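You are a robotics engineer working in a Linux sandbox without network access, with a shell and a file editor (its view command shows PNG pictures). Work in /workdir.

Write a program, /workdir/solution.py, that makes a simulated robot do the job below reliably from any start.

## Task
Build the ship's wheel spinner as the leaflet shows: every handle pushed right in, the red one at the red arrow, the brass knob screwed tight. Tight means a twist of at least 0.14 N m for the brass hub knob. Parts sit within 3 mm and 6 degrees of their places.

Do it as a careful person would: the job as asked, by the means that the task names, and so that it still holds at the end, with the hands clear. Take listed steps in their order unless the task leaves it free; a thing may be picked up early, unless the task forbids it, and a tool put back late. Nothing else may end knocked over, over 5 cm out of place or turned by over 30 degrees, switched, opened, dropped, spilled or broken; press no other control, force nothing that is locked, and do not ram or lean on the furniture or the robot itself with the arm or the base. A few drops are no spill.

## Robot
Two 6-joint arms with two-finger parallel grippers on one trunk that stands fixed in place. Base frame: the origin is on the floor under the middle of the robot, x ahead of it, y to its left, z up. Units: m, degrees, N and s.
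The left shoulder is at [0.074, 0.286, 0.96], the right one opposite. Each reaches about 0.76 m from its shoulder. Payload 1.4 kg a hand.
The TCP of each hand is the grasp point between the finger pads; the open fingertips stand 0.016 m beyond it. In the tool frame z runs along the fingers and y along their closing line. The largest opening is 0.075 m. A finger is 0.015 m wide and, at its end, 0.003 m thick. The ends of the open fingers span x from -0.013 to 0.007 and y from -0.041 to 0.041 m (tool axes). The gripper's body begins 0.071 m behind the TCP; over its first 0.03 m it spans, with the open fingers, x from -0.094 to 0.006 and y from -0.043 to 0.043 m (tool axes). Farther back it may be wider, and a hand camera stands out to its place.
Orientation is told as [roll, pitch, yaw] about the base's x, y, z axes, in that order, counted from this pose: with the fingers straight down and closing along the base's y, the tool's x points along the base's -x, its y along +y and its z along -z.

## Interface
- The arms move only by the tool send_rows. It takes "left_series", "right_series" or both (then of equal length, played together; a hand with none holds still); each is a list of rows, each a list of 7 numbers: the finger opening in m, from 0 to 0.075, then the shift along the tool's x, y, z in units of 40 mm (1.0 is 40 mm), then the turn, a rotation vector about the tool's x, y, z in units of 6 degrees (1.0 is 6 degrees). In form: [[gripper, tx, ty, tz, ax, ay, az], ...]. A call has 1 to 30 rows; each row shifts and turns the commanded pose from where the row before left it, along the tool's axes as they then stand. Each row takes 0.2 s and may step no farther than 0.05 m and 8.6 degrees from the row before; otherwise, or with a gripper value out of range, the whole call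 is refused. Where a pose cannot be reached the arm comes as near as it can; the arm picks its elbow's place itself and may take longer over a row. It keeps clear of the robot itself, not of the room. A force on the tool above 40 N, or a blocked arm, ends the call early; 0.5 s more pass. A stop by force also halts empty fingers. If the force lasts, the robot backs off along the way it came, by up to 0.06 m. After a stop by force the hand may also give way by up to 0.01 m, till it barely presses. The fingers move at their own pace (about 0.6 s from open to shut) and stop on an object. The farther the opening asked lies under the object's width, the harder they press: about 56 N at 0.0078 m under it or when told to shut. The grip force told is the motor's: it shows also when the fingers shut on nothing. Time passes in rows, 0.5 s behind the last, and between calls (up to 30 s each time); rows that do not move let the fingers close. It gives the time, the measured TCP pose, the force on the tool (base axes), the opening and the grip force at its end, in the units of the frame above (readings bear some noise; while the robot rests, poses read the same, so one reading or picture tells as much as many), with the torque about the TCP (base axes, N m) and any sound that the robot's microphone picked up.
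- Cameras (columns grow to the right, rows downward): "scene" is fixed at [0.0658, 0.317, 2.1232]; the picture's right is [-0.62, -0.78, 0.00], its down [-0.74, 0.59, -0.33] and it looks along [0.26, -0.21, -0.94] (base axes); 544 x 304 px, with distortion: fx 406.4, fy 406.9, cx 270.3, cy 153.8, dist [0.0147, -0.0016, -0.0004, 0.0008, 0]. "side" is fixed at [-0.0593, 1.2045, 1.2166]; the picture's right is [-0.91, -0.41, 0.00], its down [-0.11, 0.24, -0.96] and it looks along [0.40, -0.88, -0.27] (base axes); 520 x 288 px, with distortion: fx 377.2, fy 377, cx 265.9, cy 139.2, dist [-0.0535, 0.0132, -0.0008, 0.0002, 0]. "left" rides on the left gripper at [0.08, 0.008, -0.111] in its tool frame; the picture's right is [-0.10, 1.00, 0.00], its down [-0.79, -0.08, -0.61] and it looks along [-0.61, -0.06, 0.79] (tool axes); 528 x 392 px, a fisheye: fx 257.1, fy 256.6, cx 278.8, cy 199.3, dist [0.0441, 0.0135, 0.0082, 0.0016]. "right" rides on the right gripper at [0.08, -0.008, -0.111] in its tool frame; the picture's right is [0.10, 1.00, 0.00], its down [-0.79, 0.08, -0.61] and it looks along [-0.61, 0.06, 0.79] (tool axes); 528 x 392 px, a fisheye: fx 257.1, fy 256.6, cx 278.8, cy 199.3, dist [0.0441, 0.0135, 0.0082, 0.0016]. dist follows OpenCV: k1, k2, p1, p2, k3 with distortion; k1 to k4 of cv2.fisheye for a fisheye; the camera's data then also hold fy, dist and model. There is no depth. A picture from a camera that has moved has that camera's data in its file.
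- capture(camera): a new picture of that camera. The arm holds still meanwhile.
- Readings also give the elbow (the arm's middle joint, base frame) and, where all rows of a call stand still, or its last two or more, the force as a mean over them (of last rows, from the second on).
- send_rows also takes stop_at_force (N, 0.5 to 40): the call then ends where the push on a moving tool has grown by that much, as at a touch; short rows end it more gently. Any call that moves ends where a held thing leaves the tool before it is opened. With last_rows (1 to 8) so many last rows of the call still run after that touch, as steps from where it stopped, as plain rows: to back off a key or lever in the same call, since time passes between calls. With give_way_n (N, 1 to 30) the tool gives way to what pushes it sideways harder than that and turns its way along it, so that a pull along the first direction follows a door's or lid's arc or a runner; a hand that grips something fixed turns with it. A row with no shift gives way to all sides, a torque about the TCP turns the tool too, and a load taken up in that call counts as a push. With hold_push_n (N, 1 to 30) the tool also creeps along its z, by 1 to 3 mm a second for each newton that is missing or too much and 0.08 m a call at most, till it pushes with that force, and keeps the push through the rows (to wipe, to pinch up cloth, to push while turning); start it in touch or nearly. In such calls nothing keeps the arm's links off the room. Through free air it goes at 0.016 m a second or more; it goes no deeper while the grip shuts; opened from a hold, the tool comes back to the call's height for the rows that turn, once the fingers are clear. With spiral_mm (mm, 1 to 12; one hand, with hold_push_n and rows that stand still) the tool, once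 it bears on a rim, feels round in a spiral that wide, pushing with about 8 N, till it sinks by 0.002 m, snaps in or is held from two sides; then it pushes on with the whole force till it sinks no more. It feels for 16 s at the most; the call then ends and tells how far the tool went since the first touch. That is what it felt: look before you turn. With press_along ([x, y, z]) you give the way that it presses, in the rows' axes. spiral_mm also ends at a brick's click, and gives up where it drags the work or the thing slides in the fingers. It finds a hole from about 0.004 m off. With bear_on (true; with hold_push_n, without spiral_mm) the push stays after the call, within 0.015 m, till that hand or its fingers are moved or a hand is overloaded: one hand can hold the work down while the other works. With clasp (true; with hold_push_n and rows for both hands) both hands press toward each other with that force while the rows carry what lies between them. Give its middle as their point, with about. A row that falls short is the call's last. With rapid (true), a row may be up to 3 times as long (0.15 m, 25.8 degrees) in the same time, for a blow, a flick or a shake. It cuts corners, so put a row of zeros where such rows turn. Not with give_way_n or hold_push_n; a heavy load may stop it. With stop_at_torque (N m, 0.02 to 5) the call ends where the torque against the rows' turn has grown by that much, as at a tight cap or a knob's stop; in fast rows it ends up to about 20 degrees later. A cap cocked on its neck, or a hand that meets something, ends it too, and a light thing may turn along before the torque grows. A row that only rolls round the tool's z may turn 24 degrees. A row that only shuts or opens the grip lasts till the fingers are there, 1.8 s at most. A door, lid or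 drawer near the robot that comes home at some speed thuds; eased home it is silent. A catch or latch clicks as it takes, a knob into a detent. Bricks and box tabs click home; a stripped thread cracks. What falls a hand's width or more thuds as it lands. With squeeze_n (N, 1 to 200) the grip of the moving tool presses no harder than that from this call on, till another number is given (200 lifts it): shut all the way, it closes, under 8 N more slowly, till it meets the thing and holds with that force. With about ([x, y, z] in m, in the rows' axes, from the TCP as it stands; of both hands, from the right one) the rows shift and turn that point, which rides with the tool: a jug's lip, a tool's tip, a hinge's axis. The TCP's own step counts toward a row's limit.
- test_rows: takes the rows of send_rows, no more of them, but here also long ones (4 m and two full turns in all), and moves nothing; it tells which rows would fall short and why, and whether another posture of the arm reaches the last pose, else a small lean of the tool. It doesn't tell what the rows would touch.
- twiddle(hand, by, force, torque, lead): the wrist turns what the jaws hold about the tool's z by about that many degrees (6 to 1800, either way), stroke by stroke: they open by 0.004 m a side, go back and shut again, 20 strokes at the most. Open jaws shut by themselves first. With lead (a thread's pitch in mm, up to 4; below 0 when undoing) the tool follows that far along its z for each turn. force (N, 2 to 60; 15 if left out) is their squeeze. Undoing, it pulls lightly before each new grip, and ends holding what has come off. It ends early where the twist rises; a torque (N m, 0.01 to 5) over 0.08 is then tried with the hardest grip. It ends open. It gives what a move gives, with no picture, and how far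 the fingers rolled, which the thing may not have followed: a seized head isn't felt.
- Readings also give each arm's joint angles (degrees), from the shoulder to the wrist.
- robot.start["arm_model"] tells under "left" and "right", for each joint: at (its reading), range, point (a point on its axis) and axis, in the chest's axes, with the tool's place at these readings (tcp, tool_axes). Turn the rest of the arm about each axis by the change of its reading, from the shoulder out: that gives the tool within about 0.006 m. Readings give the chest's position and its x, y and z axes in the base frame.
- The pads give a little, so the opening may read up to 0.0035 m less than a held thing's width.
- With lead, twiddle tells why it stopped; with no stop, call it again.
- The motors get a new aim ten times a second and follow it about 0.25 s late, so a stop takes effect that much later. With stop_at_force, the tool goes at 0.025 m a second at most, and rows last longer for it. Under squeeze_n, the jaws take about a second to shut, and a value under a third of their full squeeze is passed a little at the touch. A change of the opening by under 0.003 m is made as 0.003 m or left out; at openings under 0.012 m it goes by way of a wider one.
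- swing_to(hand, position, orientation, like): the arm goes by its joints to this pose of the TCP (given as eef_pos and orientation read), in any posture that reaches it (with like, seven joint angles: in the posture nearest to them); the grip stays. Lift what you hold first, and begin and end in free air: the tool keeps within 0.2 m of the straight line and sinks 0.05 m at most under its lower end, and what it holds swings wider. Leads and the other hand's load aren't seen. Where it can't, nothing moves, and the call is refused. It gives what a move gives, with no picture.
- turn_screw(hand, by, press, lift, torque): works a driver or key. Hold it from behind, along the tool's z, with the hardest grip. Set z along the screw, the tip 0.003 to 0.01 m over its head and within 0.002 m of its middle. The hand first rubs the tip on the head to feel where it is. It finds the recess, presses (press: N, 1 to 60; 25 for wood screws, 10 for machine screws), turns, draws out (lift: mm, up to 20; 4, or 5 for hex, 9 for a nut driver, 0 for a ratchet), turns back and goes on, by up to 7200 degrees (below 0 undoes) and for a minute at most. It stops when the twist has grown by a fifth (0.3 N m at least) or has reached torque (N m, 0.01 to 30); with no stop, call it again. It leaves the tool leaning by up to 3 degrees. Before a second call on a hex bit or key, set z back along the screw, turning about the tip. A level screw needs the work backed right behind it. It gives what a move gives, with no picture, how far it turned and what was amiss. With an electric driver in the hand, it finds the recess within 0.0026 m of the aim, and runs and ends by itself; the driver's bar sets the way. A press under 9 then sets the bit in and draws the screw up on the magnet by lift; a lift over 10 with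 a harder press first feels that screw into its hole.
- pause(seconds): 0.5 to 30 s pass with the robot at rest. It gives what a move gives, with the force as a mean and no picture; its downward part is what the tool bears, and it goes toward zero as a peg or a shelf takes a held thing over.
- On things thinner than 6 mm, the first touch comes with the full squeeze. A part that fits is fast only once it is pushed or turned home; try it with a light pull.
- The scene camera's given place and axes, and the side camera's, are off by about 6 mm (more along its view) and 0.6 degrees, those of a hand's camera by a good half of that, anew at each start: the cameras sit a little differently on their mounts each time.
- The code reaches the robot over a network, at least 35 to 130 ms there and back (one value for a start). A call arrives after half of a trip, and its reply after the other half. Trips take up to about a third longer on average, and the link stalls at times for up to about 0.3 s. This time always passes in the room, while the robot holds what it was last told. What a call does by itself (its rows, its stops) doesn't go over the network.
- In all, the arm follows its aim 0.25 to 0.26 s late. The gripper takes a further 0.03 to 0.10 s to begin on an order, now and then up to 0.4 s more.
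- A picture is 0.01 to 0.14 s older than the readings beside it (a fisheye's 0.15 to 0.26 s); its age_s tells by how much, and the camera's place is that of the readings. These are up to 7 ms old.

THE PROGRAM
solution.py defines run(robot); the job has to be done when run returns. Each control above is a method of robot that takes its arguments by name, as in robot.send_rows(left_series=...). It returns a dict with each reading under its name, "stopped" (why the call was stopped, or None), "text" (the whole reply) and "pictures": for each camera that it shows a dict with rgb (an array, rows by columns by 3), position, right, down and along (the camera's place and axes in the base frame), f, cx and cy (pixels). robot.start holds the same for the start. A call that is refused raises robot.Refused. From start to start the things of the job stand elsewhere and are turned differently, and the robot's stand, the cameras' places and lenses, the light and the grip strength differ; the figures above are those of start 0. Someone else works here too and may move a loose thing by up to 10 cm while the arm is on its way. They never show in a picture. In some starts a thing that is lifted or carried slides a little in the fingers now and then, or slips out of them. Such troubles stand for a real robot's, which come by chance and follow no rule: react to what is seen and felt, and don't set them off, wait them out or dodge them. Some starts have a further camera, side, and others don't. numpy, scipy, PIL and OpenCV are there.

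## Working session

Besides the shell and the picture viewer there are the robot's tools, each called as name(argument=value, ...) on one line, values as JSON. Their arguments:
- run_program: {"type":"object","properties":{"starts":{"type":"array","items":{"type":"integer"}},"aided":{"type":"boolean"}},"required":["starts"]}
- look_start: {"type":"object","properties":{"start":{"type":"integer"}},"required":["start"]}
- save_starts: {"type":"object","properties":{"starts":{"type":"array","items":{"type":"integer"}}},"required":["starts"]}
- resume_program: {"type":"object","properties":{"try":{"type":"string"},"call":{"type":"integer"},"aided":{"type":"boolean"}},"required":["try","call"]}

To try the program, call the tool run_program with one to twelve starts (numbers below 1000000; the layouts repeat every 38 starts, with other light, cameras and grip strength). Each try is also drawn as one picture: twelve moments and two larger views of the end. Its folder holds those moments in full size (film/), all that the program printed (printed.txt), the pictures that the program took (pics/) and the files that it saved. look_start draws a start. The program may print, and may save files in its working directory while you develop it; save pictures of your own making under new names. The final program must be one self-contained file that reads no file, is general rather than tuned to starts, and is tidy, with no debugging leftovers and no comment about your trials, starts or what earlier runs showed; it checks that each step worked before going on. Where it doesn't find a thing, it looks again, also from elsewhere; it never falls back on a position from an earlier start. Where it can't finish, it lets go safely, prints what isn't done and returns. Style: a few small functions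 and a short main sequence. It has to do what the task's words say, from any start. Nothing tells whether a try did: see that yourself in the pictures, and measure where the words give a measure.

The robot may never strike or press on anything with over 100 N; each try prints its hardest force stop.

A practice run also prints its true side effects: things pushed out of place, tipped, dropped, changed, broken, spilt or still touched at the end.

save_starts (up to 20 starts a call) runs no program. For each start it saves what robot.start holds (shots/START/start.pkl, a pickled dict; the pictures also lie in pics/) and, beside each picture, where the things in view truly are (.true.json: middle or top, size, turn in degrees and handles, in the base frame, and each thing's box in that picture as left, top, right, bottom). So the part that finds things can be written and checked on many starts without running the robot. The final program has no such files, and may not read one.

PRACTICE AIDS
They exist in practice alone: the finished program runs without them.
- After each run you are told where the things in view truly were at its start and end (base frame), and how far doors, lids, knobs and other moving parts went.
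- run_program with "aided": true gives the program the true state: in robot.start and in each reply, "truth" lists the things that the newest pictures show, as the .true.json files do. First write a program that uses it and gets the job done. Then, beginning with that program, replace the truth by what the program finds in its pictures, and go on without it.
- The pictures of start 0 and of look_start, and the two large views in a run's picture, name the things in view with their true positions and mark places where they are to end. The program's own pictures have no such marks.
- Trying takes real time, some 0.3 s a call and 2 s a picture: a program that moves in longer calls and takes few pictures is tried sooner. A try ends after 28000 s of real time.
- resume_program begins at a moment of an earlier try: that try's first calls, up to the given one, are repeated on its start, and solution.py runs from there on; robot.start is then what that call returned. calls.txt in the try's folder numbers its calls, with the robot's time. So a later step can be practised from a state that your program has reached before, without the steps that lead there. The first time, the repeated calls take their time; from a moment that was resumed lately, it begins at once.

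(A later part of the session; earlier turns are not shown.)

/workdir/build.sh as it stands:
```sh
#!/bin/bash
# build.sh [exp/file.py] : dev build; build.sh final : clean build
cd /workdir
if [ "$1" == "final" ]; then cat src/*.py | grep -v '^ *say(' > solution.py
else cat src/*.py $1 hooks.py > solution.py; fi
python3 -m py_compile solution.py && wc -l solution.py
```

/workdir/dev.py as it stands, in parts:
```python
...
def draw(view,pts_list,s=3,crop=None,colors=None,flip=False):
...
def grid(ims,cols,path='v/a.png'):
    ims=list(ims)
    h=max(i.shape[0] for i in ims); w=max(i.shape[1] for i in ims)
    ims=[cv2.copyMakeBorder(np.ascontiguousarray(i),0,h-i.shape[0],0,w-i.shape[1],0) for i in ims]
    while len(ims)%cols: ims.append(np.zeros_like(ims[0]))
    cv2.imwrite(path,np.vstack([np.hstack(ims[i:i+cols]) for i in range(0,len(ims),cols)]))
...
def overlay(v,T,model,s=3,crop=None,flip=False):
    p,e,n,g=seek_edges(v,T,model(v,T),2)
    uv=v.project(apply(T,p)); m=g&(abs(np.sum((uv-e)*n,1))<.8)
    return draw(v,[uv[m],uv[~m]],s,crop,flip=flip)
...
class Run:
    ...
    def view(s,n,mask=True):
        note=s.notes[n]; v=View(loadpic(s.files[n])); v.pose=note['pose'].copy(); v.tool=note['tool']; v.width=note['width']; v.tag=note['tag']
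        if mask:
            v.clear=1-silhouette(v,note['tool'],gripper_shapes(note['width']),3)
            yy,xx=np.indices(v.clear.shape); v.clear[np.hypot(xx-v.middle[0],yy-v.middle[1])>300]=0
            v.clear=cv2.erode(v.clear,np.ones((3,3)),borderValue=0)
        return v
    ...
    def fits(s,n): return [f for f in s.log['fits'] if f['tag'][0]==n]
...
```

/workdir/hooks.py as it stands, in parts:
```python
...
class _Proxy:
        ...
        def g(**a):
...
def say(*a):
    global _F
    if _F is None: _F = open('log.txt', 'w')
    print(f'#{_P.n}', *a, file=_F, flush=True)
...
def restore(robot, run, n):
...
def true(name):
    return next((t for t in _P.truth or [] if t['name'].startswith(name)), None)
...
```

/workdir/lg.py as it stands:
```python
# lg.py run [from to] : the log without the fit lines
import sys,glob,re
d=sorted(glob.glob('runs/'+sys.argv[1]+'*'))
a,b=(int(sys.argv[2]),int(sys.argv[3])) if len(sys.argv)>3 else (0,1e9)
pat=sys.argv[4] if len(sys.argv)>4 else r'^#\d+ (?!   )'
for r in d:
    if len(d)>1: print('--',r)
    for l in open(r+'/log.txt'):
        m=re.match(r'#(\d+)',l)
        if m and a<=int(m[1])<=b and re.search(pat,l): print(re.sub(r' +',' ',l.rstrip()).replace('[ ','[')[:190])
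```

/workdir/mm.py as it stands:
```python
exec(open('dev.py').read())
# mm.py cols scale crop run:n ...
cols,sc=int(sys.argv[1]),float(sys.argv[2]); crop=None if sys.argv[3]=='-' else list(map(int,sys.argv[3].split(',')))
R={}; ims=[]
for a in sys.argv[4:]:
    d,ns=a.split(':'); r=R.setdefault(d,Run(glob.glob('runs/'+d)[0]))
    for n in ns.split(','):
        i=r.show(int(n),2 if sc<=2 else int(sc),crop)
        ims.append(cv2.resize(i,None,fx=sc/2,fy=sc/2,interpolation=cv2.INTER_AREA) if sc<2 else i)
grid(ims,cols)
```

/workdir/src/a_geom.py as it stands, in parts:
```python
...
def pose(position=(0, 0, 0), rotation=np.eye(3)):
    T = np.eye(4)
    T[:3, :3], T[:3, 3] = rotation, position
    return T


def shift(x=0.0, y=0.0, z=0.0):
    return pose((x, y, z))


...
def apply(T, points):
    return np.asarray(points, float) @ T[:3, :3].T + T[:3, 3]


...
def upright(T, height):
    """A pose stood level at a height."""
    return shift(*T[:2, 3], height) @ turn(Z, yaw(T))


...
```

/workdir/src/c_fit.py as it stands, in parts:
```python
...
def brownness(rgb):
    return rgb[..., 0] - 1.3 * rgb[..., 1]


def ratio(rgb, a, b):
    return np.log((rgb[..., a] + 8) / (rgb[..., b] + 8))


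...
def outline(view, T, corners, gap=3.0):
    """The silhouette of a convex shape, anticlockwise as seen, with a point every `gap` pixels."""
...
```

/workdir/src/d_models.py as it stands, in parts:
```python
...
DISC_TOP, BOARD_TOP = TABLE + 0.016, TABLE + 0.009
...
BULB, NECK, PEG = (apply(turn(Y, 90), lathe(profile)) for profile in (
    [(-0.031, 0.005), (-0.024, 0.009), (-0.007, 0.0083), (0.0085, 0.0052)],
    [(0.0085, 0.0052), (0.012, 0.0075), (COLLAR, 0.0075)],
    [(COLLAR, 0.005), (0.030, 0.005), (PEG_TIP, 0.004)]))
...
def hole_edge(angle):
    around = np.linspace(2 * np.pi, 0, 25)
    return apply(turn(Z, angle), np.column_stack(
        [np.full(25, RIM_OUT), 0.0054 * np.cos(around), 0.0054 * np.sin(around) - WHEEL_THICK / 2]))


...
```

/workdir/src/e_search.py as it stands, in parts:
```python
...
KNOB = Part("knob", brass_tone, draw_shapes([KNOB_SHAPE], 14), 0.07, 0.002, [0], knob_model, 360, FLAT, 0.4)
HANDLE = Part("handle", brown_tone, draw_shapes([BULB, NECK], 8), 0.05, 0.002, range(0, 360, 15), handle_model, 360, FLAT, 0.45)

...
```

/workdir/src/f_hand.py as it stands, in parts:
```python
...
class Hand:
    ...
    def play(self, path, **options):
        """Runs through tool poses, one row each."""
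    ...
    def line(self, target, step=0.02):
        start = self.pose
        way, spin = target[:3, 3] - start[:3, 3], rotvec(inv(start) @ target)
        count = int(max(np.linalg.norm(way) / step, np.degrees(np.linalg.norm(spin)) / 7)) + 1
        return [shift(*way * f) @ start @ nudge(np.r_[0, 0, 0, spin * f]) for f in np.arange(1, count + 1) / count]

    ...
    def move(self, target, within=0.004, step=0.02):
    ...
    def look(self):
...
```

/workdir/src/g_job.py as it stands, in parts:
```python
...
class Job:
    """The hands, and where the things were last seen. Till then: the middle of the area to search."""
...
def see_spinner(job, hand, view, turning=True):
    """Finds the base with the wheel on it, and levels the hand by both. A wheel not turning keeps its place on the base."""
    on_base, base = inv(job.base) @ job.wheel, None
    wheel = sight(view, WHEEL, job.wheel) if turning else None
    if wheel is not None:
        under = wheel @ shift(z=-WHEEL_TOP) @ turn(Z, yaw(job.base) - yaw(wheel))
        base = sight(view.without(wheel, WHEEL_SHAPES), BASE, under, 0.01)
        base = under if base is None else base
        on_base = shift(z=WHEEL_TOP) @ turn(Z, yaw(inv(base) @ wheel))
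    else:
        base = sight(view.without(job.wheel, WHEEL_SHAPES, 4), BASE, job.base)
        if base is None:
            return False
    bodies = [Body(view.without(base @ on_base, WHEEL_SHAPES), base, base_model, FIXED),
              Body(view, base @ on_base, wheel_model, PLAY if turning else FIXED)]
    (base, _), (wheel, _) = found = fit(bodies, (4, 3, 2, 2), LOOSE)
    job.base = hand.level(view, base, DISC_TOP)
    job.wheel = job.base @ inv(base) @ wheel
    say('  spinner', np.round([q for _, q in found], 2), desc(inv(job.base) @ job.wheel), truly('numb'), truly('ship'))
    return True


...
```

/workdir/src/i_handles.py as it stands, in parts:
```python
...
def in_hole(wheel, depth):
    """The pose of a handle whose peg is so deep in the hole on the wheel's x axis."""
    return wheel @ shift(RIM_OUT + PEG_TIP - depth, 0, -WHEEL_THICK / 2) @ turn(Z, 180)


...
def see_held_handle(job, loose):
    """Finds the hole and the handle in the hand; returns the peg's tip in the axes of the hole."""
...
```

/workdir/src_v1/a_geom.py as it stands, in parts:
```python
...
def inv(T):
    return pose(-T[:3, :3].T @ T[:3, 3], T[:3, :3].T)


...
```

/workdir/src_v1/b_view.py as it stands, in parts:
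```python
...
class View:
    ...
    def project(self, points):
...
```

View /workdir/v/a.png

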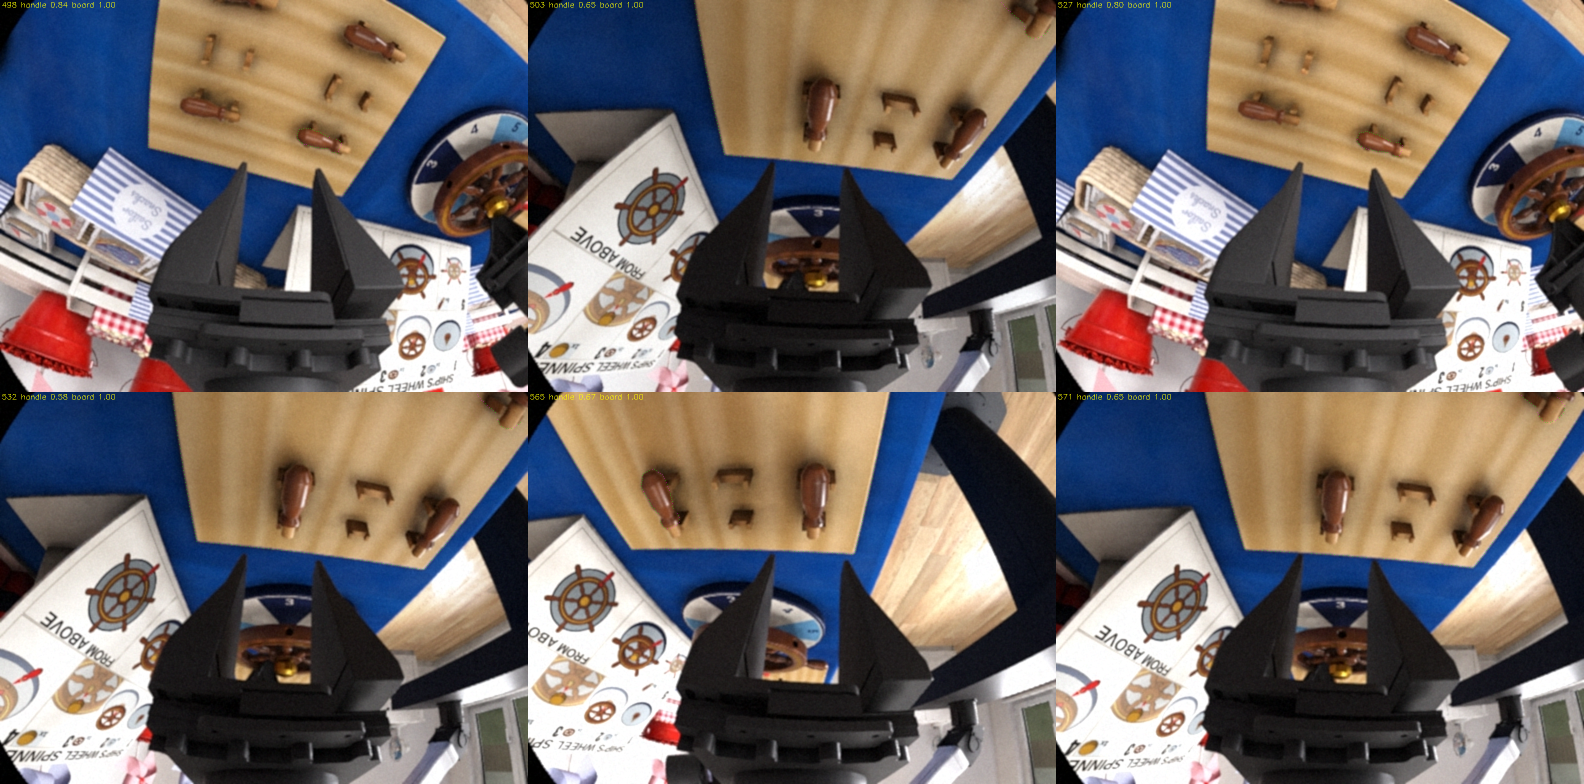

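```bash
cd /workdir && cat > h1.py <<'EOF'
exec(open('dev.py').read())
ims=[]
for d,ns in [('025_start0',[503,565]),('025_start10',[510,516]),('025_start2',[505,511]),('025_start4',[540,546])]:
    r=Run(d)
    keys=[k for k in r.notes if r.notes[k]['tag'][1]=='right']
    for n in ns:
        n=min(keys,key=lambda k:abs(k-n))
        F=[f for f in r.fits(n) if f['model']=='handle_model']
        if not F: continue
        f=F[0]; v=r.view(n); v.pose=f['pose']
        c=v.project(f['T'][:3,3]); crop=[c[0]-40,c[1]-50,c[0]+40,c[1]+50]
        a=np.ascontiguousarray(overlay(v,f['T'],handle_model,4,crop)); cv2.putText(a,f"{d[4:]} {n} {f['q']:.2f}",(3,14),0,.5,(0,255,255),1)
        ims.append(a)
        v2=copy(v); b=brownness(v.rgb); v2.rgb=np.repeat(np.clip(128+b*3,0,255)[...,None],3,-1); ims.append(draw(v2,[],4,crop))
        b=ratio(v.rgb,0,1); v2.rgb=np.repeat(np.clip(b*300,0,255)[...,None],3,-1); ims.append(draw(v2,[],4,crop))
grid(ims,6)
EOF
python3 h1.py
```

```text
(no output)
```

View /workdir/v/a.png

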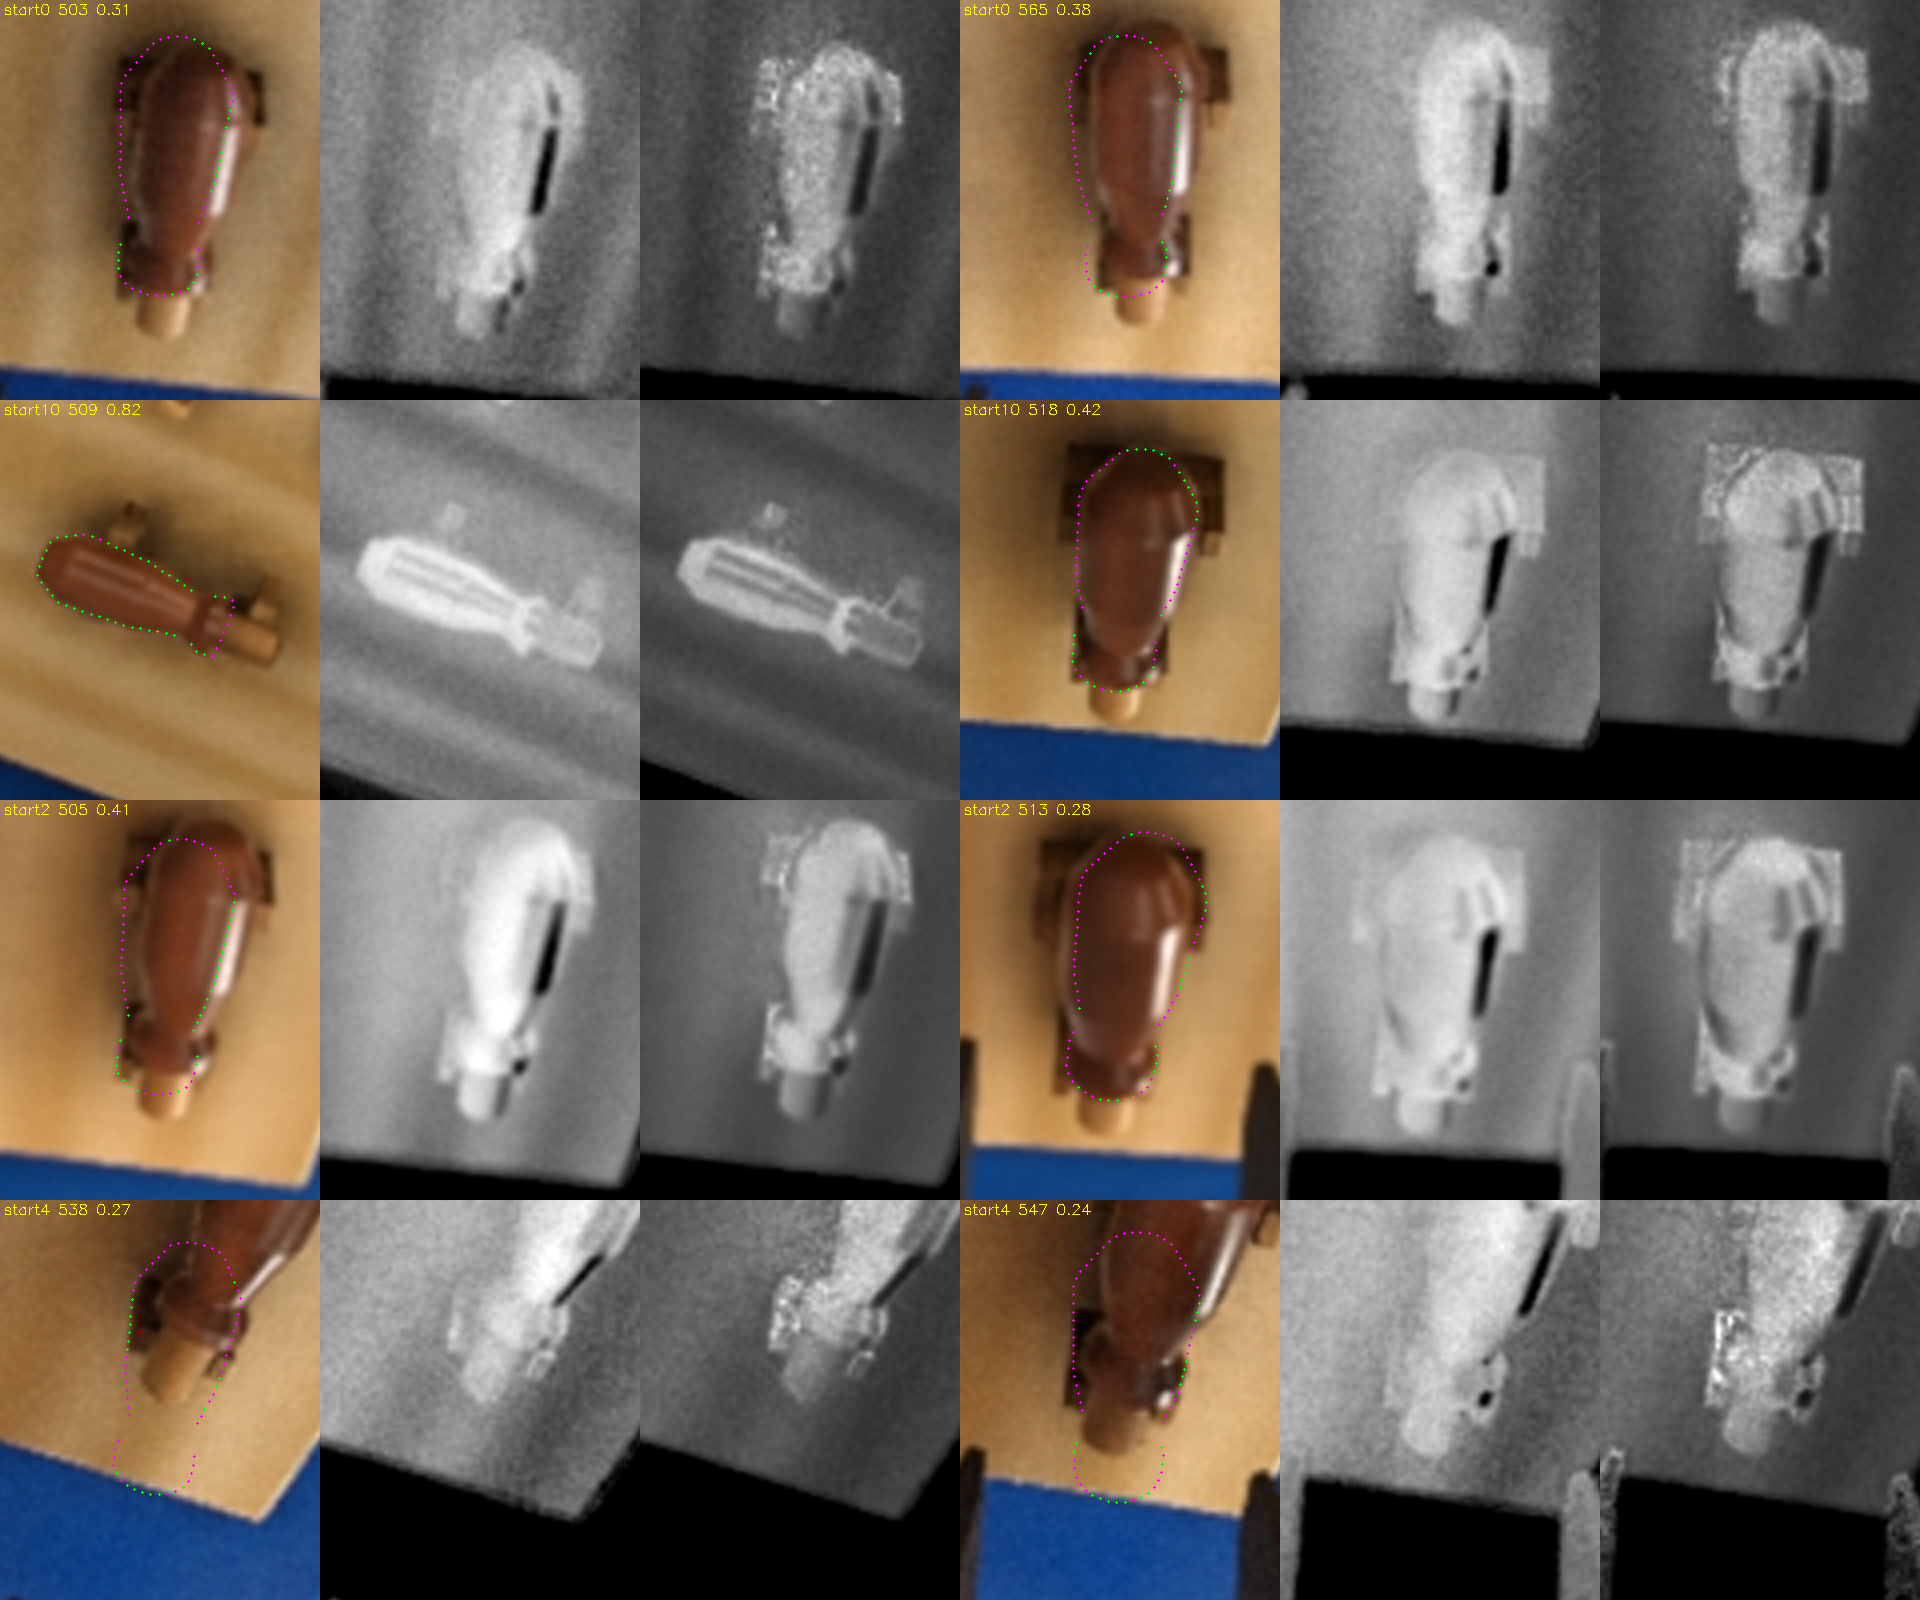

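```bash
cd /workdir && grep -l spiral exp/* src*/* *.py 2>/dev/null; grep -l spiral runs/*/calls.txt | head; ls exp runs | tr '\n' ' '; ls shots | tr '\n' ' '; python3 - <<'EOF'
import json,glob,numpy as np
f=glob.glob('shots/0/pics/*scene.true.json') or glob.glob('shots/0/*/*.true.json')
print(f); d=json.load(open(f[0])); print(json.dumps(d)[:2500])
EOF
```

```text
exp/knob.py
exp: handle.py insert.py knob.py peck.py screw.py screw2.py steps.py survey.py under.py wheel.py  runs: 003_start3 004_start0 005_start0 006_start0 007_start0 007_start10 007_start15 007_start22 007_start26 007_start3 007_start6 007_start8 008_start0 008_start6 009_start0 010_start0 011_start0 012_start0 013_start0 014_start0 015_start0 016_start0 017_start0 018_start0 019_start0 020_start0 021_start0 022_start0 023_start0 023_start1 023_start2 023_start4 024_start0 024_start1 024_start10 024_start2 024_start22 024_start4 024_start6 024_start8 025_start0 025_start10 025_start2 025_start4 025_start6 0 1 10 11 12 13 14 15 16 17 18 19 2 20 21 22 23 24 25 26 27 28 29 3 30 31 32 33 34 35 36 37 4 5 6 7 8 9 ['shots/0/pics/000_scene.true.json']
{"time_s": 0.0, "things": [{"name": "numbered spinner base", "centre": [0.515, 0.097, 0.797], "size": [0.224, 0.224, 0.075], "yaw": -84.0, "tilt": 0, "foot_top_z": [0.76, 0.835], "box": [205, 120, 269, 181]}, {"name": "ship wheel", "centre": [0.475, 0.397, 0.78], "size": [0.172, 0.172, 0.022], "yaw": -86.0, "tilt": 0, "foot_top_z": [0.769, 0.791], "box": [146, 184, 199, 237]}, {"name": "wheel handle", "centre": [0.432, -0.152, 0.788], "size": [0.018, 0.018, 0.062], "yaw": 172.0, "tilt": 90, "foot_top_z": [0.779, 0.797], "box": [305, 118, 314, 127]}, {"name": "wheel handle", "centre": [0.432, -0.277, 0.788], "size": [0.018, 0.018, 0.062], "yaw": 172.0, "tilt": 90,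 "foot_top_z": [0.779, 0.797]}, {"name": "wheel handle", "centre": [0.49, -0.152, 0.788], "size": [0.018, 0.018, 0.062], "yaw": 172.0, "tilt": 90, "foot_top_z": [0.779, 0.797]}, {"name": "red wheel handle", "centre": [0.49, -0.277, 0.788], "size": [0.018, 0.018, 0.062], "yaw": 172.0, "tilt": 90, "foot_top_z": [0.779, 0.797], "box": [315, 88, 330, 99]}, {"name": "wheel handle", "centre": [0.548, -0.152, 0.788], "size": [0.018, 0.018, 0.062], "yaw": 172.0, "tilt": 90, "foot_top_z": [0.779, 0.797], "box": [279, 95, 294, 107]}, {"name": "wheel handle", "centre": [0.548, -0.277, 0.788], "size": [0.018, 0.018, 0.062], "yaw": 172.0, "tilt": 90, "foot_top_z": [0.779, 0.797], "box": [305, 77, 318, 88]}, {"name": "brass hub knob", "centre": [0.625, -0.181, 0.781], "size": [0.032, 0.032, 0.025], "yaw": -116.0, "tilt": 0, "foot_top_z": [0.769, 0.794], "box": [274, 79, 283, 88]}, {"name": "handle board", "centre": [0.512, -0.215, 0.773], "size": [0.27, 0.24, 0.027], "yaw": -90.0, "tilt": 0, "foot_top_z": [0.76, 0.787], "box": [257, 60, 343, 140]}]}
```

```bash
cd /workdir && python3 lg.py 025_start4 495 660 '^#\d+ +(handle|depth|FAILED|==|take|held|tip)' | head -90; python3 mm.py 3 1 - 025_start4:500,510,513,516,535,538
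```

```text
#497 tip [-3.2 0.2 0.3] <depths -3.9/1 15.7/-1>
#500 tip [8.1 0.2 0.1] <depths 7.5/4 15.7/-1>
#510 depth 0.17 17.5 <depths 6.2/-3 15.7/-1>
#513 depth 0.17 17.0 <depths 6.2/-3 15.7/-1>
#516 depth 0.19 10.3 <depths 6.2/-3 15.7/-1>
#519 depth 0.15 15.9 <depths 6.2/-3 15.7/-1>
#519 FAILED fit_handle a handle is not in its hole
#521 == fit_handle
#528 take 0.0221 0.0012
#534 handle board 0.99 [465.3 -163.4 764.5] tilt [-1.5 -1.4] yaw -1.1
#534 handles 4
#534 handle lean 20
#538 handle board 1.0 [456.5 -155.5 768.5] tilt [0.4 1. ] yaw -1.1
#538 handle 0.29 [379.1 -57.2 788. ] tilt [0. 0.] yaw 94.9
#538 handles 2
#543 handle board 1.0 [460.6 -159.4 769.6] tilt [0.1 -0.2] yaw -1.4
#543 handle 0.5 [381.4 -92.8 788. ] tilt [0. 0.] yaw 91.4
#543 handles 2
#547 handle board 1.0 [459. -155.7 768.8] tilt [0.1 0.2] yaw -1.0
#547 handle 0.31 [380.1 -68. 788. ] tilt [0. 0.] yaw 97.7
#547 handles 2
#550 handle board 1.0 [460.4 -159. 769.4] tilt [-0.1 -0.1] yaw -1.4
#550 handle 0.37 [383.7 -93.2 788. ] tilt [0. 0.] yaw 87.1
#550 handles 1
#555 handle board 0.99 [461.3 -159.7 768.5] tilt [-0.4 -0.3] yaw -1.3
#555 handle 0.35 [500. -96. 788.] tilt [0. 0.] yaw 85.9
#555 handles 0
#558 handle board 1.0 [461.5 -156.3 768.7] tilt [0.3 -0.3] yaw -1.2
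#558 handle 0.81 [498.6 -94.3 788. ] tilt [0. 0.] yaw 89.5
#562 handle board 1.0 [460.6 -159. 769.7] tilt [-0.3 0.4] yaw -1.3
#562 handle 0.35 [499. -96.2 788. ] tilt [0. 0.] yaw 91.4
#562 handles 1
#562 FAILED fit_handle the hand does not get over the thing
#568 == fit_handle
#577 take 0.0218 0.0016
#583 handle board 0.99 [463.2 -159.3 767.4] tilt [-0.1 -0.6] yaw -1.2
#583 handles 4
#583 handle lean 20
#587 handle board 1.0 [456.6 -155.2 768.2] tilt [0.5 1. ] yaw -1.0
#587 handle 0.25 [377.6 -57.8 788. ] tilt [0. 0.] yaw 100.9
#587 handles 2
#592 handle board 1.0 [460.1 -159.5 768.9] tilt [-0. -0.1] yaw -1.4
#592 handle 0.57 [381.3 -93.6 788. ] tilt [0. 0.] yaw 89.6
#595 handle board 1.0 [460.3 -158.8 769. ] tilt [-0. 0.] yaw -1.4
#595 handle 0.41 [381.9 -93. 788. ] tilt [0. 0.] yaw 90.8
#595 handles 1
#600 handle board 1.0 [461.3 -159.7 769.2] tilt [-0.2 -0.3] yaw -1.3
#600 handle 0.44 [498.6 -96.1 788. ] tilt [0. 0.] yaw 89.8
#600 handles 2
#606 handle board 1.0 [459.7 -158. 768.6] tilt [0.2 0.3] yaw -1.3
#606 handle 0.31 [383.4 -92.2 788. ] tilt [0. 0.] yaw 86.3
#606 handles 2
#611 handle board 1.0 [461.1 -159.2 769.1] tilt [-0.2 -0.3] yaw -1.3
#611 handle 0.39 [498.5 -95.7 788. ] tilt [0. 0.] yaw 91.4
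#611 handles 2
#611 FAILED fit_handle the hand does not get over the thing
#617 == fit_handle
#623 take 0.0221 0.0016
#629 handle board 1.0 [463.1 -159.5 767.4] tilt [-0.1 -0.6] yaw -1.1
#629 handles 4
#629 handle lean 20
#633 handle board 1.0 [456.8 -155.7 768.3] tilt [0.5 0.9] yaw -1.1
#633 handle 0.35 [378.2 -58.2 788. ] tilt [0. 0.] yaw 98.8
#633 handles 2
#638 handle board 0.99 [459.7 -157.6 769.4] tilt [-0.1 -0.2] yaw -1.2
#638 handle 0.46 [381.1 -92.3 788. ] tilt [0. 0.] yaw 91.0
#638 handles 1
#643 handle board 1.0 [461.4 -160.1 769.8] tilt [-0.4 -0.3] yaw -1.3
#643 handle 0.49 [498.5 -96.3 788. ] tilt [0. 0.] yaw 90.3
#643 handles 3
#646 handle board 0.99 [460.9 -159.3 768.4] tilt [0. 0.1] yaw -1.3
#646 handle 0.48 [498.6 -95.9 788. ] tilt [0. 0.] yaw 89.2
#646 handles 3
#649 take 0.0163 0.0014
#651 held [-6. -0.4 12.1] tilt [-0.3 -19.6] yaw -178.6
#656 tip [-49.5 -8.8 13. ] <depths -2.0/-32 15.7/0 -50.9/13>
#659 tip [-35.4 -3.5 0. ] <depths -2.0/-32 15.7/0 -36.4/1>Traceback (most recent call last):
  File "/workdir/mm.py", line 8, in <module>
    i=r.show(int(n),2 if sc<=2 else int(sc),crop)
  File "<string>", line 80, in show
  File "<string>", line 68, in view
KeyError: 535
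```

```bash
cd /workdir && cat > h2.py <<'EOF'
exec(open('dev.py').read())
ims=[]
for a in sys.argv[1:]:
    d,ns=a.split(':'); r=Run(d)
    for n in map(int,ns.split(',')):
        F=[f for f in r.fits(n) if f['model']=='handle_model']
        f=max(F,key=lambda f:f['q']); v=r.view(n); v.pose=f['pose']
        c=v.project(apply(f['T'],(.012,0,0))); crop=[c[0]-45,c[1]-60,c[0]+45,c[1]+50]
        W=[g for g in r.fits(n) if g['model']=='wheel_model'][-1]
        P=[v.project(apply(f['T'],outline(v,f['T'],s,2))) for s in (BULB,NECK,PEG)]
        v.pose=W['pose']
        H=np.vstack([v.project(apply(W['T'],hole_edge(a))) for a in (0,60,300)])
        a=np.ascontiguousarray(draw(v,[np.vstack(P),H],5,crop)); cv2.putText(a,f"{d[4:]} {n} {f['q']:.2f}",(3,14),0,.5,(0,255,255),1)
        ims.append(a)
grid(ims,4)
EOF
python3 h2.py 025_start6:876,879,882,885,608,611,661,664 025_start2:344,347,368,371
```

```text
(no output)
```

View /workdir/v/a.png

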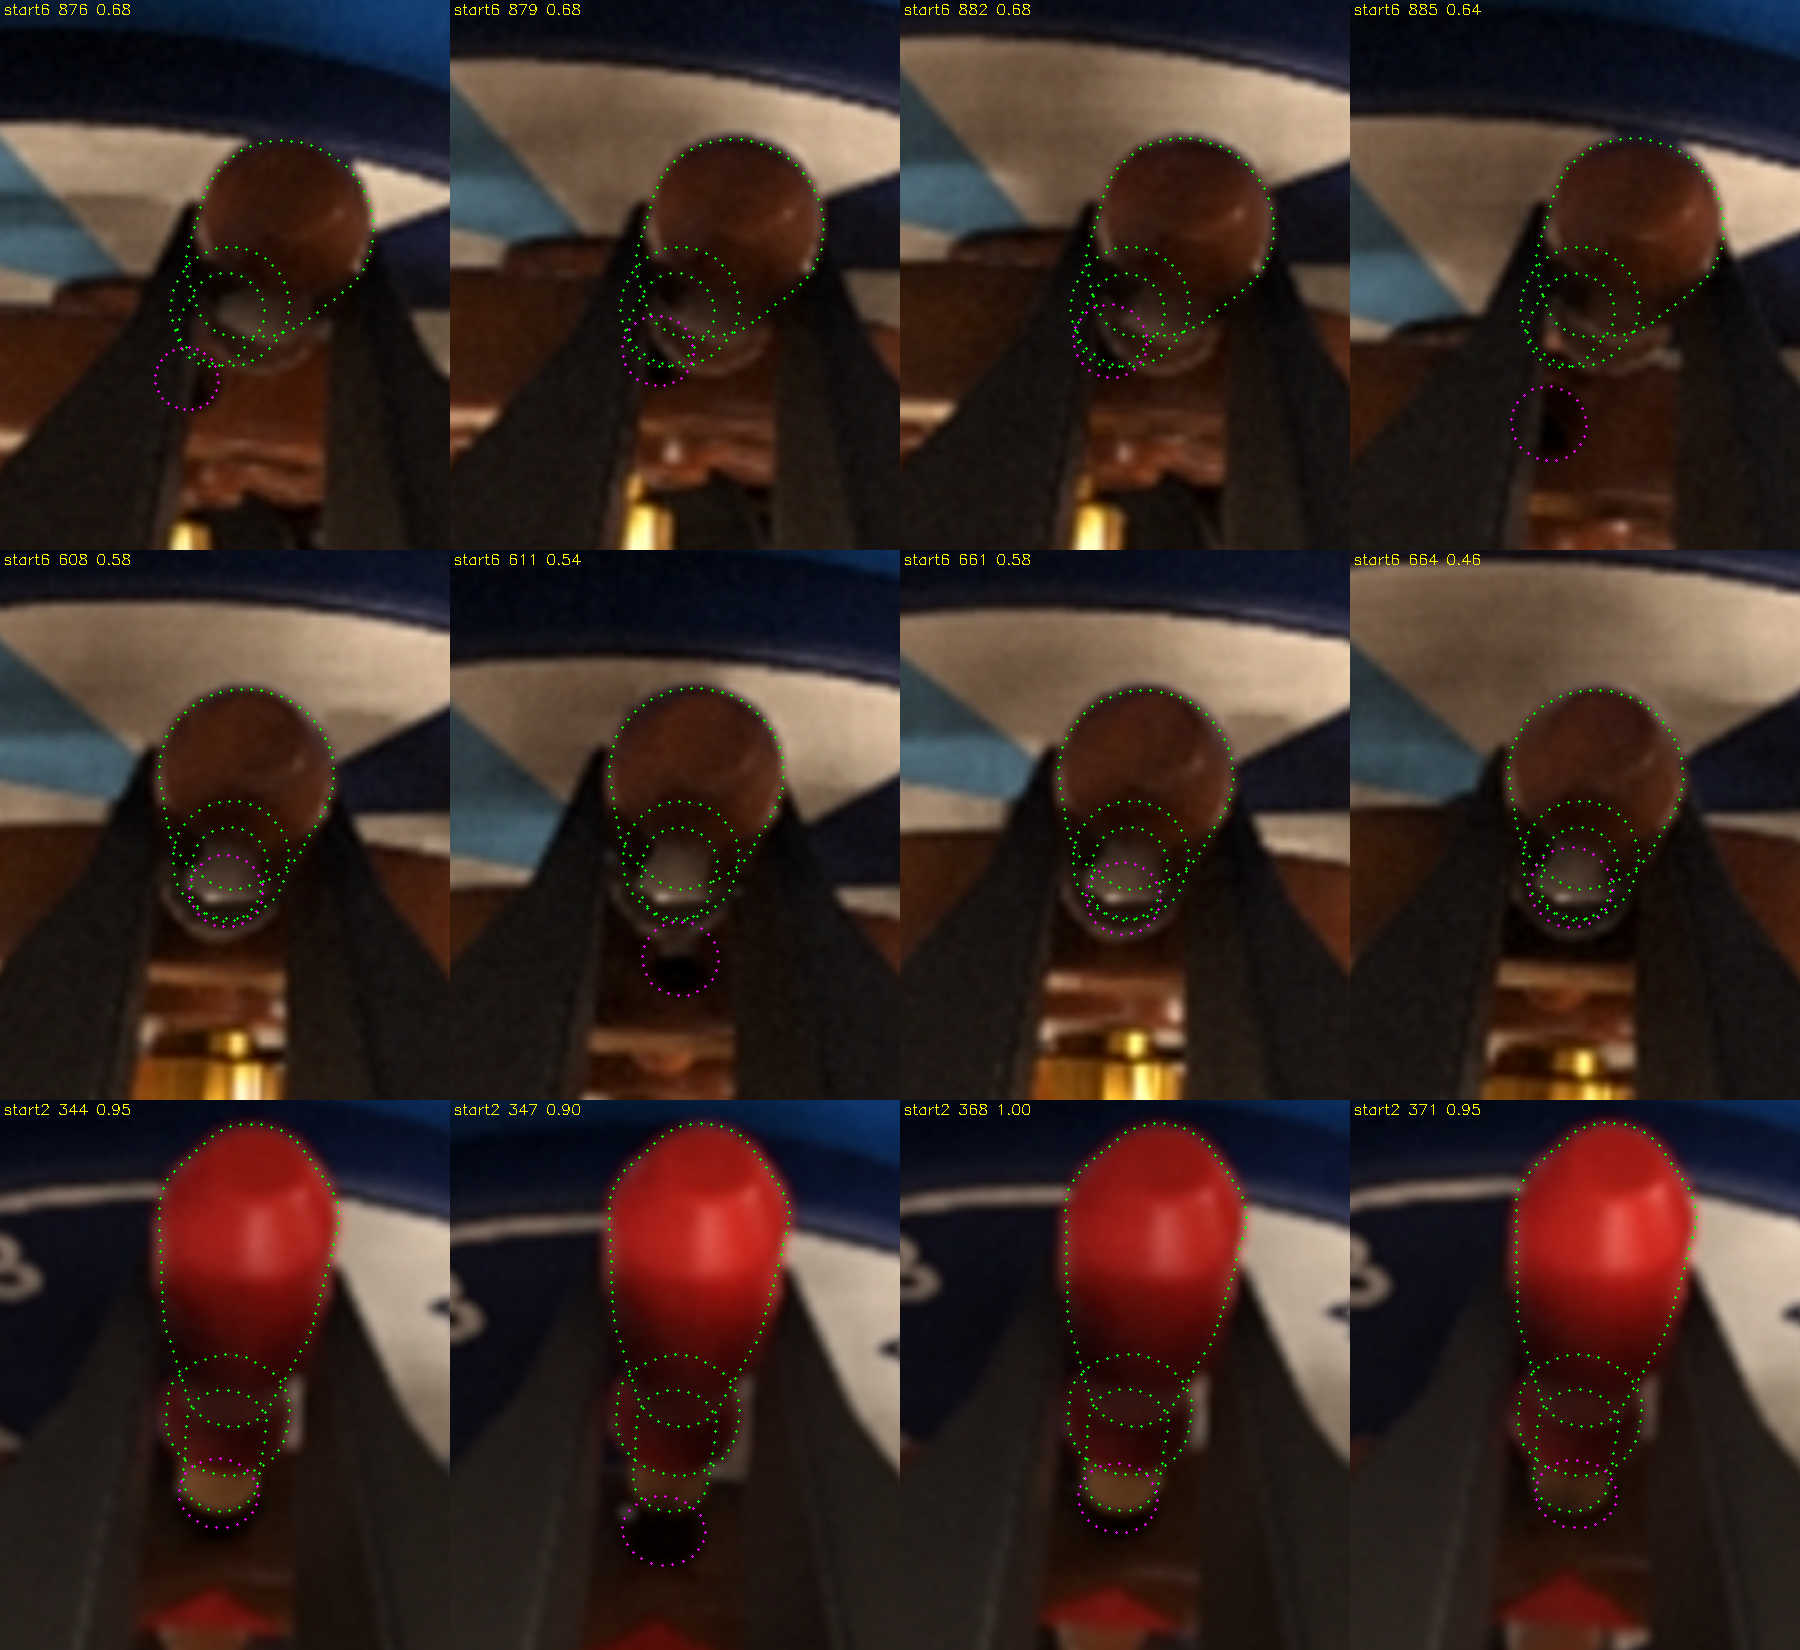

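```bash
cd /workdir && cat exp/insert.py | head -50; python3 lg.py 025_start2 325 345 . ; grep -n "spiral" -B3 -A6 exp/knob.py | head -40; ls runs/025_start2; sed -n 340,346p runs/025_start2/calls.txt | cut -c1-200
```

```text
def tr(name):
    t = true(name); return t and (t['centre'], t['yaw'], t['tilt'])
def see_spinner(hand, base, rel, held, slack):
    view = hand.look(); view.hide(hand.pose @ held, [BULB, NECK, PEG], 1)
    clear = view.clear
    view.hide(base @ rel, [RIM_HULL], 4)
    B, q = track(view, BASE, base)
    base = hand.level(view, B, DISC_TOP); view.clear = clear
    W, qw = fit(view, base @ rel, wheel_model, slack, (4, 3, 2, 2))
    rel = inv(base) @ W
    say('base', round(q, 2), 'wheel', round(qw, 2), desc(rel), 'tip', (apply(inv(W @ HOLE) @ hand.pose @ held, (PEG_TIP, 0, 0)) * 1e3).round(1), np.degrees(rotvec(inv(W @ HOLE) @ hand.pose @ held)).round(1), hand.force, tr('red'), tr('ship'), tr('numb'))
    return base, rel
HOLE = shift(RIM_OUT, 0, -.011) @ turn(Z, 180)
def run(robot):
    (L, R), log = restore(robot, '020_start0', 50)
    F = log['fits']
    T = [f for f in F if f['tag'][0] == 37][-1]['T']; held = inv([n for n in log['notes'] if n['tag'][0] == 37][0]['tool']) @ T
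    wheel = shift(.5263, .1025, .822) @ turn(Z, -145.8)
    at = lambda gap: wheel @ HOLE @ shift(-PEG_TIP - gap)
    R.move(above(at(.01), .03) @ inv(held))
    R.move(above(at(-.03), .045) @ inv(held))
    view = R.look(); view.hide(R.pose @ held, [BULB, NECK, PEG], 1)
    wheel, q = track(view, WHEEL, wheel); view.hide(wheel, WHEEL_SHAPES)
    base, qb = find(view, BASE, wheel @ shift(z=-WHEEL_TOP), .02, 1)[0]
    rel = inv(base) @ wheel; say('over', q, qb, desc(rel))
    base = R.level(view, base, DISC_TOP); wheel = base @ rel
    TIGHT = [.0003, .0003, .0002, .3, .3, .3]
    R.move(above(at(.015), .025) @ inv(held))
    for gap in (.015, .008, .003):
        R.move(at(gap) @ inv(held), .001)
        base, rel = see_spinner(R, base, rel, held, TIGHT); wheel = base @ rel
    ahead = lambda: (R.pose[:3, :3].T @ at(0)[:3, 0]).tolist()
    R.play(R.line(at(-.005) @ inv(held), .002))
    base, rel = see_spinner(R, base, rel, held, TIGHT); wheel = base @ rel
    for force in (3, 6, 10, 15, 20):
        R.play([R.pose] * 10, hold_push_n=force, press_along=ahead())
        say(force, [l[:100] for l in robot.last['text'].split('\n') if not l.startswith(('left', 'right', 'time', 'chest', 'truth'))])
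        base, rel = see_spinner(R, base, rel, held, [.0003, .0003, .0002, 1, 1, 1]); wheel = base @ rel
#327 in hand 0.88 [-0.3 0.1 0.1] tilt [-0. -0.4] yaw -0.1
#327 base 0.96 [482.1 79.3 770.7] tilt [-0.4 1.2] yaw -55.4
#327 spinner [0.99 0.01] [0.2 -0.2 46.1] tilt [-0.4 -0.1] yaw -89.1 <numb 484 84 797 y-122 t0> <ship 484 84 811 y-143 t1>
#327 tip [-33.4 -21.8 18. ] <depths -35.8/18>
#330 in hand 0.98 [-0.1 -0. 0.2] tilt [-0. 0.1] yaw 0.0
#330 base 1.0 [483.4 78.8 776.4] tilt [-0.1 -0. ] yaw -55.7
#330 spinner [1. 0.02] [0.2 -0.2 46.1] tilt [-0.4 -0.1] yaw -89.1 <numb 484 84 797 y-122 t0> <ship 484 84 811 y-143 t1>
#330 tip [-35.3 2.3 -2. ] <depths -35.6/-1>
#334 in hand 0.92 [-0. -0. -0.] tilt [-0. -0.1] yaw -0.0
#334 base 1.0 [485.1 77.6 776. ] tilt [-0.1 0.2] yaw -55.8
#334 spinner [1. 0.03] [0.2 -0.2 46.1] tilt [-0.4 -0.1] yaw -89.1 <numb 484 84 797 y-122 t0> <ship 484 84 811 y-143 t1>
#334 tip [-11.4 2.2 0.3] <depths -12.0/1>
#338 in hand 0.98 [-0. 0. -0.] tilt [-0. -0.] yaw -0.0
#338 base 1.0 [484.5 78.5 776.2] tilt [0.1 -0. ] yaw -55.7
#338 spinner [1. 0.03] [0.2 -0.2 46.1] tilt [-0.4 -0.1] yaw -89.1 <numb 484 84 797 y-122 t0> <ship 484 84 811 y-143 t1>
#338 tip [-13.1 -1.8 -0.7] <depths -13.6/1>
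#341 in hand 0.98 [0. -0. 0.] tilt [-0. -0.] yaw -0.0
#341 base 1.0 [484.3 79.3 775.8] tilt [-0. 0.1] yaw -55.6
#341 spinner [0.99 0.06] [0.2 -0.2 46.1] tilt [-0.4 -0.1] yaw -89.1 <numb 484 84 797 y-122 t0> <ship 484 84 811 y-143 t1>
#341 tip [-2.8 -0. 0.9] <depths -3.2/2>
#344 in hand 0.95 [0. 0. 0.] tilt [-0. -0.1] yaw -0.0
#344 base 1.0 [484.4 79. 776.4] tilt [0. -0.1] yaw -55.6
#344 spinner [1. 0.05] [0.2 -0.2 46.1] tilt [-0.4 -0.1] yaw -89.1 <numb 484 84 797 y-122 t0> <ship 484 84 811 y-143 t1>
#344 tip [-2.3 0.1 -0.3] <depths -2.4/1>
157-    down = lambda: (L.pose[:3, :3].T @ -Z).tolist()
158-    L.play(L.line(shift(*(L.base[:2, 3] - k[:2, 3]), -.006) @ L.pose, .003))
159-    k = stereo(L, R, L.pose @ held)
160:    L.play([L.pose] * 10, hold_push_n=8, press_along=down(), spiral_mm=4); say(robot.last['text'][-600:])
161-    k = stereo(L, R, L.pose @ held)
162-    c = L.base[:3, 3]
163-    def spin(T, a): return shift(*c) @ turn(Z, a) @ shift(*-c) @ T
164-    for i in range(6):
165-        L.play([spin(L.pose, -a) for a in np.arange(7.5, 61, 7.5)], stop_at_torque=.2, hold_push_n=6, press_along=down())
166-        say('stroke', desc(L.pose), L.force, L.torque)
calls.txt
film
film.png
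log.pkl
log.txt
pics
printed.txt
solution.py
340 568.5 s pause
341 568.6 s capture
342 570.0 s send_rows
343 571.2 s pause
344 571.3 s capture
345 575.0 s send_rows
346 576.1 s pause
```

```bash
cd /workdir && cat >> hooks.py <<'EOF'

def restore_job(robot, run, n):
    "a job from the fits of a logged run, at call n"
    (L, R), log = restore(robot, run, n)
    job = Job.__new__(Job); job.left, job.right = L, R
    F = [f for f in log['fits'] if f['tag'][0] <= n]
    base, wheel = [[f for f in F if f['model'] == m and f['joint']][-1]['T'] for m in ('base_model', 'wheel_model')]
    job.base = upright(base, DISC_TOP); job.wheel = job.base @ inv(base) @ wheel
    job.board = job.front = upright([f for f in F if f['model'] == 'board_model'][-1]['T'], BOARD_TOP)
    job.fallen, job.started, job.handles, job.knob = None, 0, 0, None
    L.held = R.held = None
    return job, log
def told():
    return ' | '.join(l[:260] for l in _P.last['text'].split('\n') if l and not l.startswith(('left', 'right', 'time', 'chest', 'truth')))
EOF
cat > exp/spiral.py <<'EOF'
def run(robot):
    job, log = restore_job(robot, '025_start2', 344)
    hand = job.right
    f = [f for f in log['fits'] if f['tag'][0] == 344 and f['model'] == 'handle_model'][-1]
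    hand.held = inv([n for n in log['notes'] if n['tag'][0] == 344][0]['tool']) @ f['T']
    def centre(depth, within, aside):
        for _ in range(4):
            hand.move(in_hole(job.wheel, depth) @ shift(0, *aside) @ inv(hand.held), within, 0.01)
            if np.hypot(*see_held_handle(job, 0.3)[1:] - aside) < within: return
    for aside in ((0, 0), (0, -2.5), (2.5, 0), (0, 2.5), (-2.5, 0), (0, 0), (2, 2), (-2, -2), (0, 0)):
        aside = np.array(aside) / 1000
        say('== aside', aside)
        centre(-0.012, 0.002, aside)
        centre(-0.003, 0.001, aside)
        hand.play([hand.pose] * 10, hold_push_n=8, press_along=(hand.pose[:3, :3].T @ in_hole(job.wheel, 0)[:3, 0]).tolist(), spiral_mm=4)
        say('spiral', told())
        see_held_handle(job, 0.3)
        see_spinner(job, job.left, job.left.look())
        hand.play(hand.line(in_hole(job.wheel, -0.02) @ inv(hand.held), 0.005))
        see_spinner(job, job.left, job.left.look())
        see_held_handle(job, 1)
EOF
./build.sh exp/spiral.py
```

```text
1439 solution.py
```

resume_program(try="025_start2", call=344, aided=true)

```text
start 2: the program ran to its end; ended at 881 s after 222 calls; force stops 0; side effects: wheel rim is still touched; wheel handle is still touched; picture: runs/026_start2/film.png
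truly, at the start (base frame, m): numbered spinner base middle [0.474, 0.085, 0.797], turned -113.0 degrees; ship wheel middle [0.468, 0.477, 0.78], turned -25.0 degrees; wheel handle middle [0.433, -0.186, 0.788], turned 171.0 degrees; wheel handle middle [0.431, -0.311, 0.788], turned 171.0 degrees; wheel handle middle [0.491, -0.187, 0.788], turned 171.0 degrees; red wheel handle middle [0.489, -0.312, 0.788], turned 171.0 degrees; wheel handle middle [0.549, -0.188, 0.788], turned 171.0 degrees; wheel handle middle [0.547, -0.313, 0.788], turned 171.0 degrees; brass hub knob middle [0.6, -0.222, 0.781], turned -91.0 degrees; side plate middle [0.48, -0.64, 0.77], turned -90.0 degrees; handle board middle [0.512, -0.251, 0.773], turned -91.0 degrees
truly, at the end (base frame, m): numbered spinner base middle [0.523, 0.098, 0.797], turned -121.0 degrees; ship wheel middle [0.524, 0.098, 0.812], turned -138.0 degrees; wheel handle middle [0.433, -0.186, 0.788], turned -1.0 degrees; wheel handle middle [0.431, -0.311, 0.788], turned -1.0 degrees; wheel handle middle [0.491, -0.187, 0.788], turned -1.0 degrees; red wheel handle middle [0.449, 0.028, 0.806], turned -2.0 degrees; wheel handle middle [0.549, -0.188, 0.788], turned -1.0 degrees; wheel handle middle [0.547, -0.313, 0.788], turned -1.0 degrees; brass hub knob middle [0.523, 0.098, 0.836], turned -7.0 degrees; spinner leaflet middle [0.77, 0.08, 0.893], turned -90.0 degrees; wheel board middle [0.495, 0.427, 0.771], turned -91.0 degrees; handle board middle [0.513, -0.251, 0.773], turned -91.0 degrees; striped menu card middle [0.744, 0.456, 0.802], turned -55.0 degrees; wrapped lifebuoy biscuit middle [0.903, 0.356, 0.831], turned -54.0 degrees; wrapped sailboat biscuit middle [0.835, 0.453, 0.795], turned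 -56.0 degrees; wrapped whale biscuit middle [0.905, 0.357, 0.813], turned -56.0 degrees
calls 222 cpu 59 robot time 880.5
```

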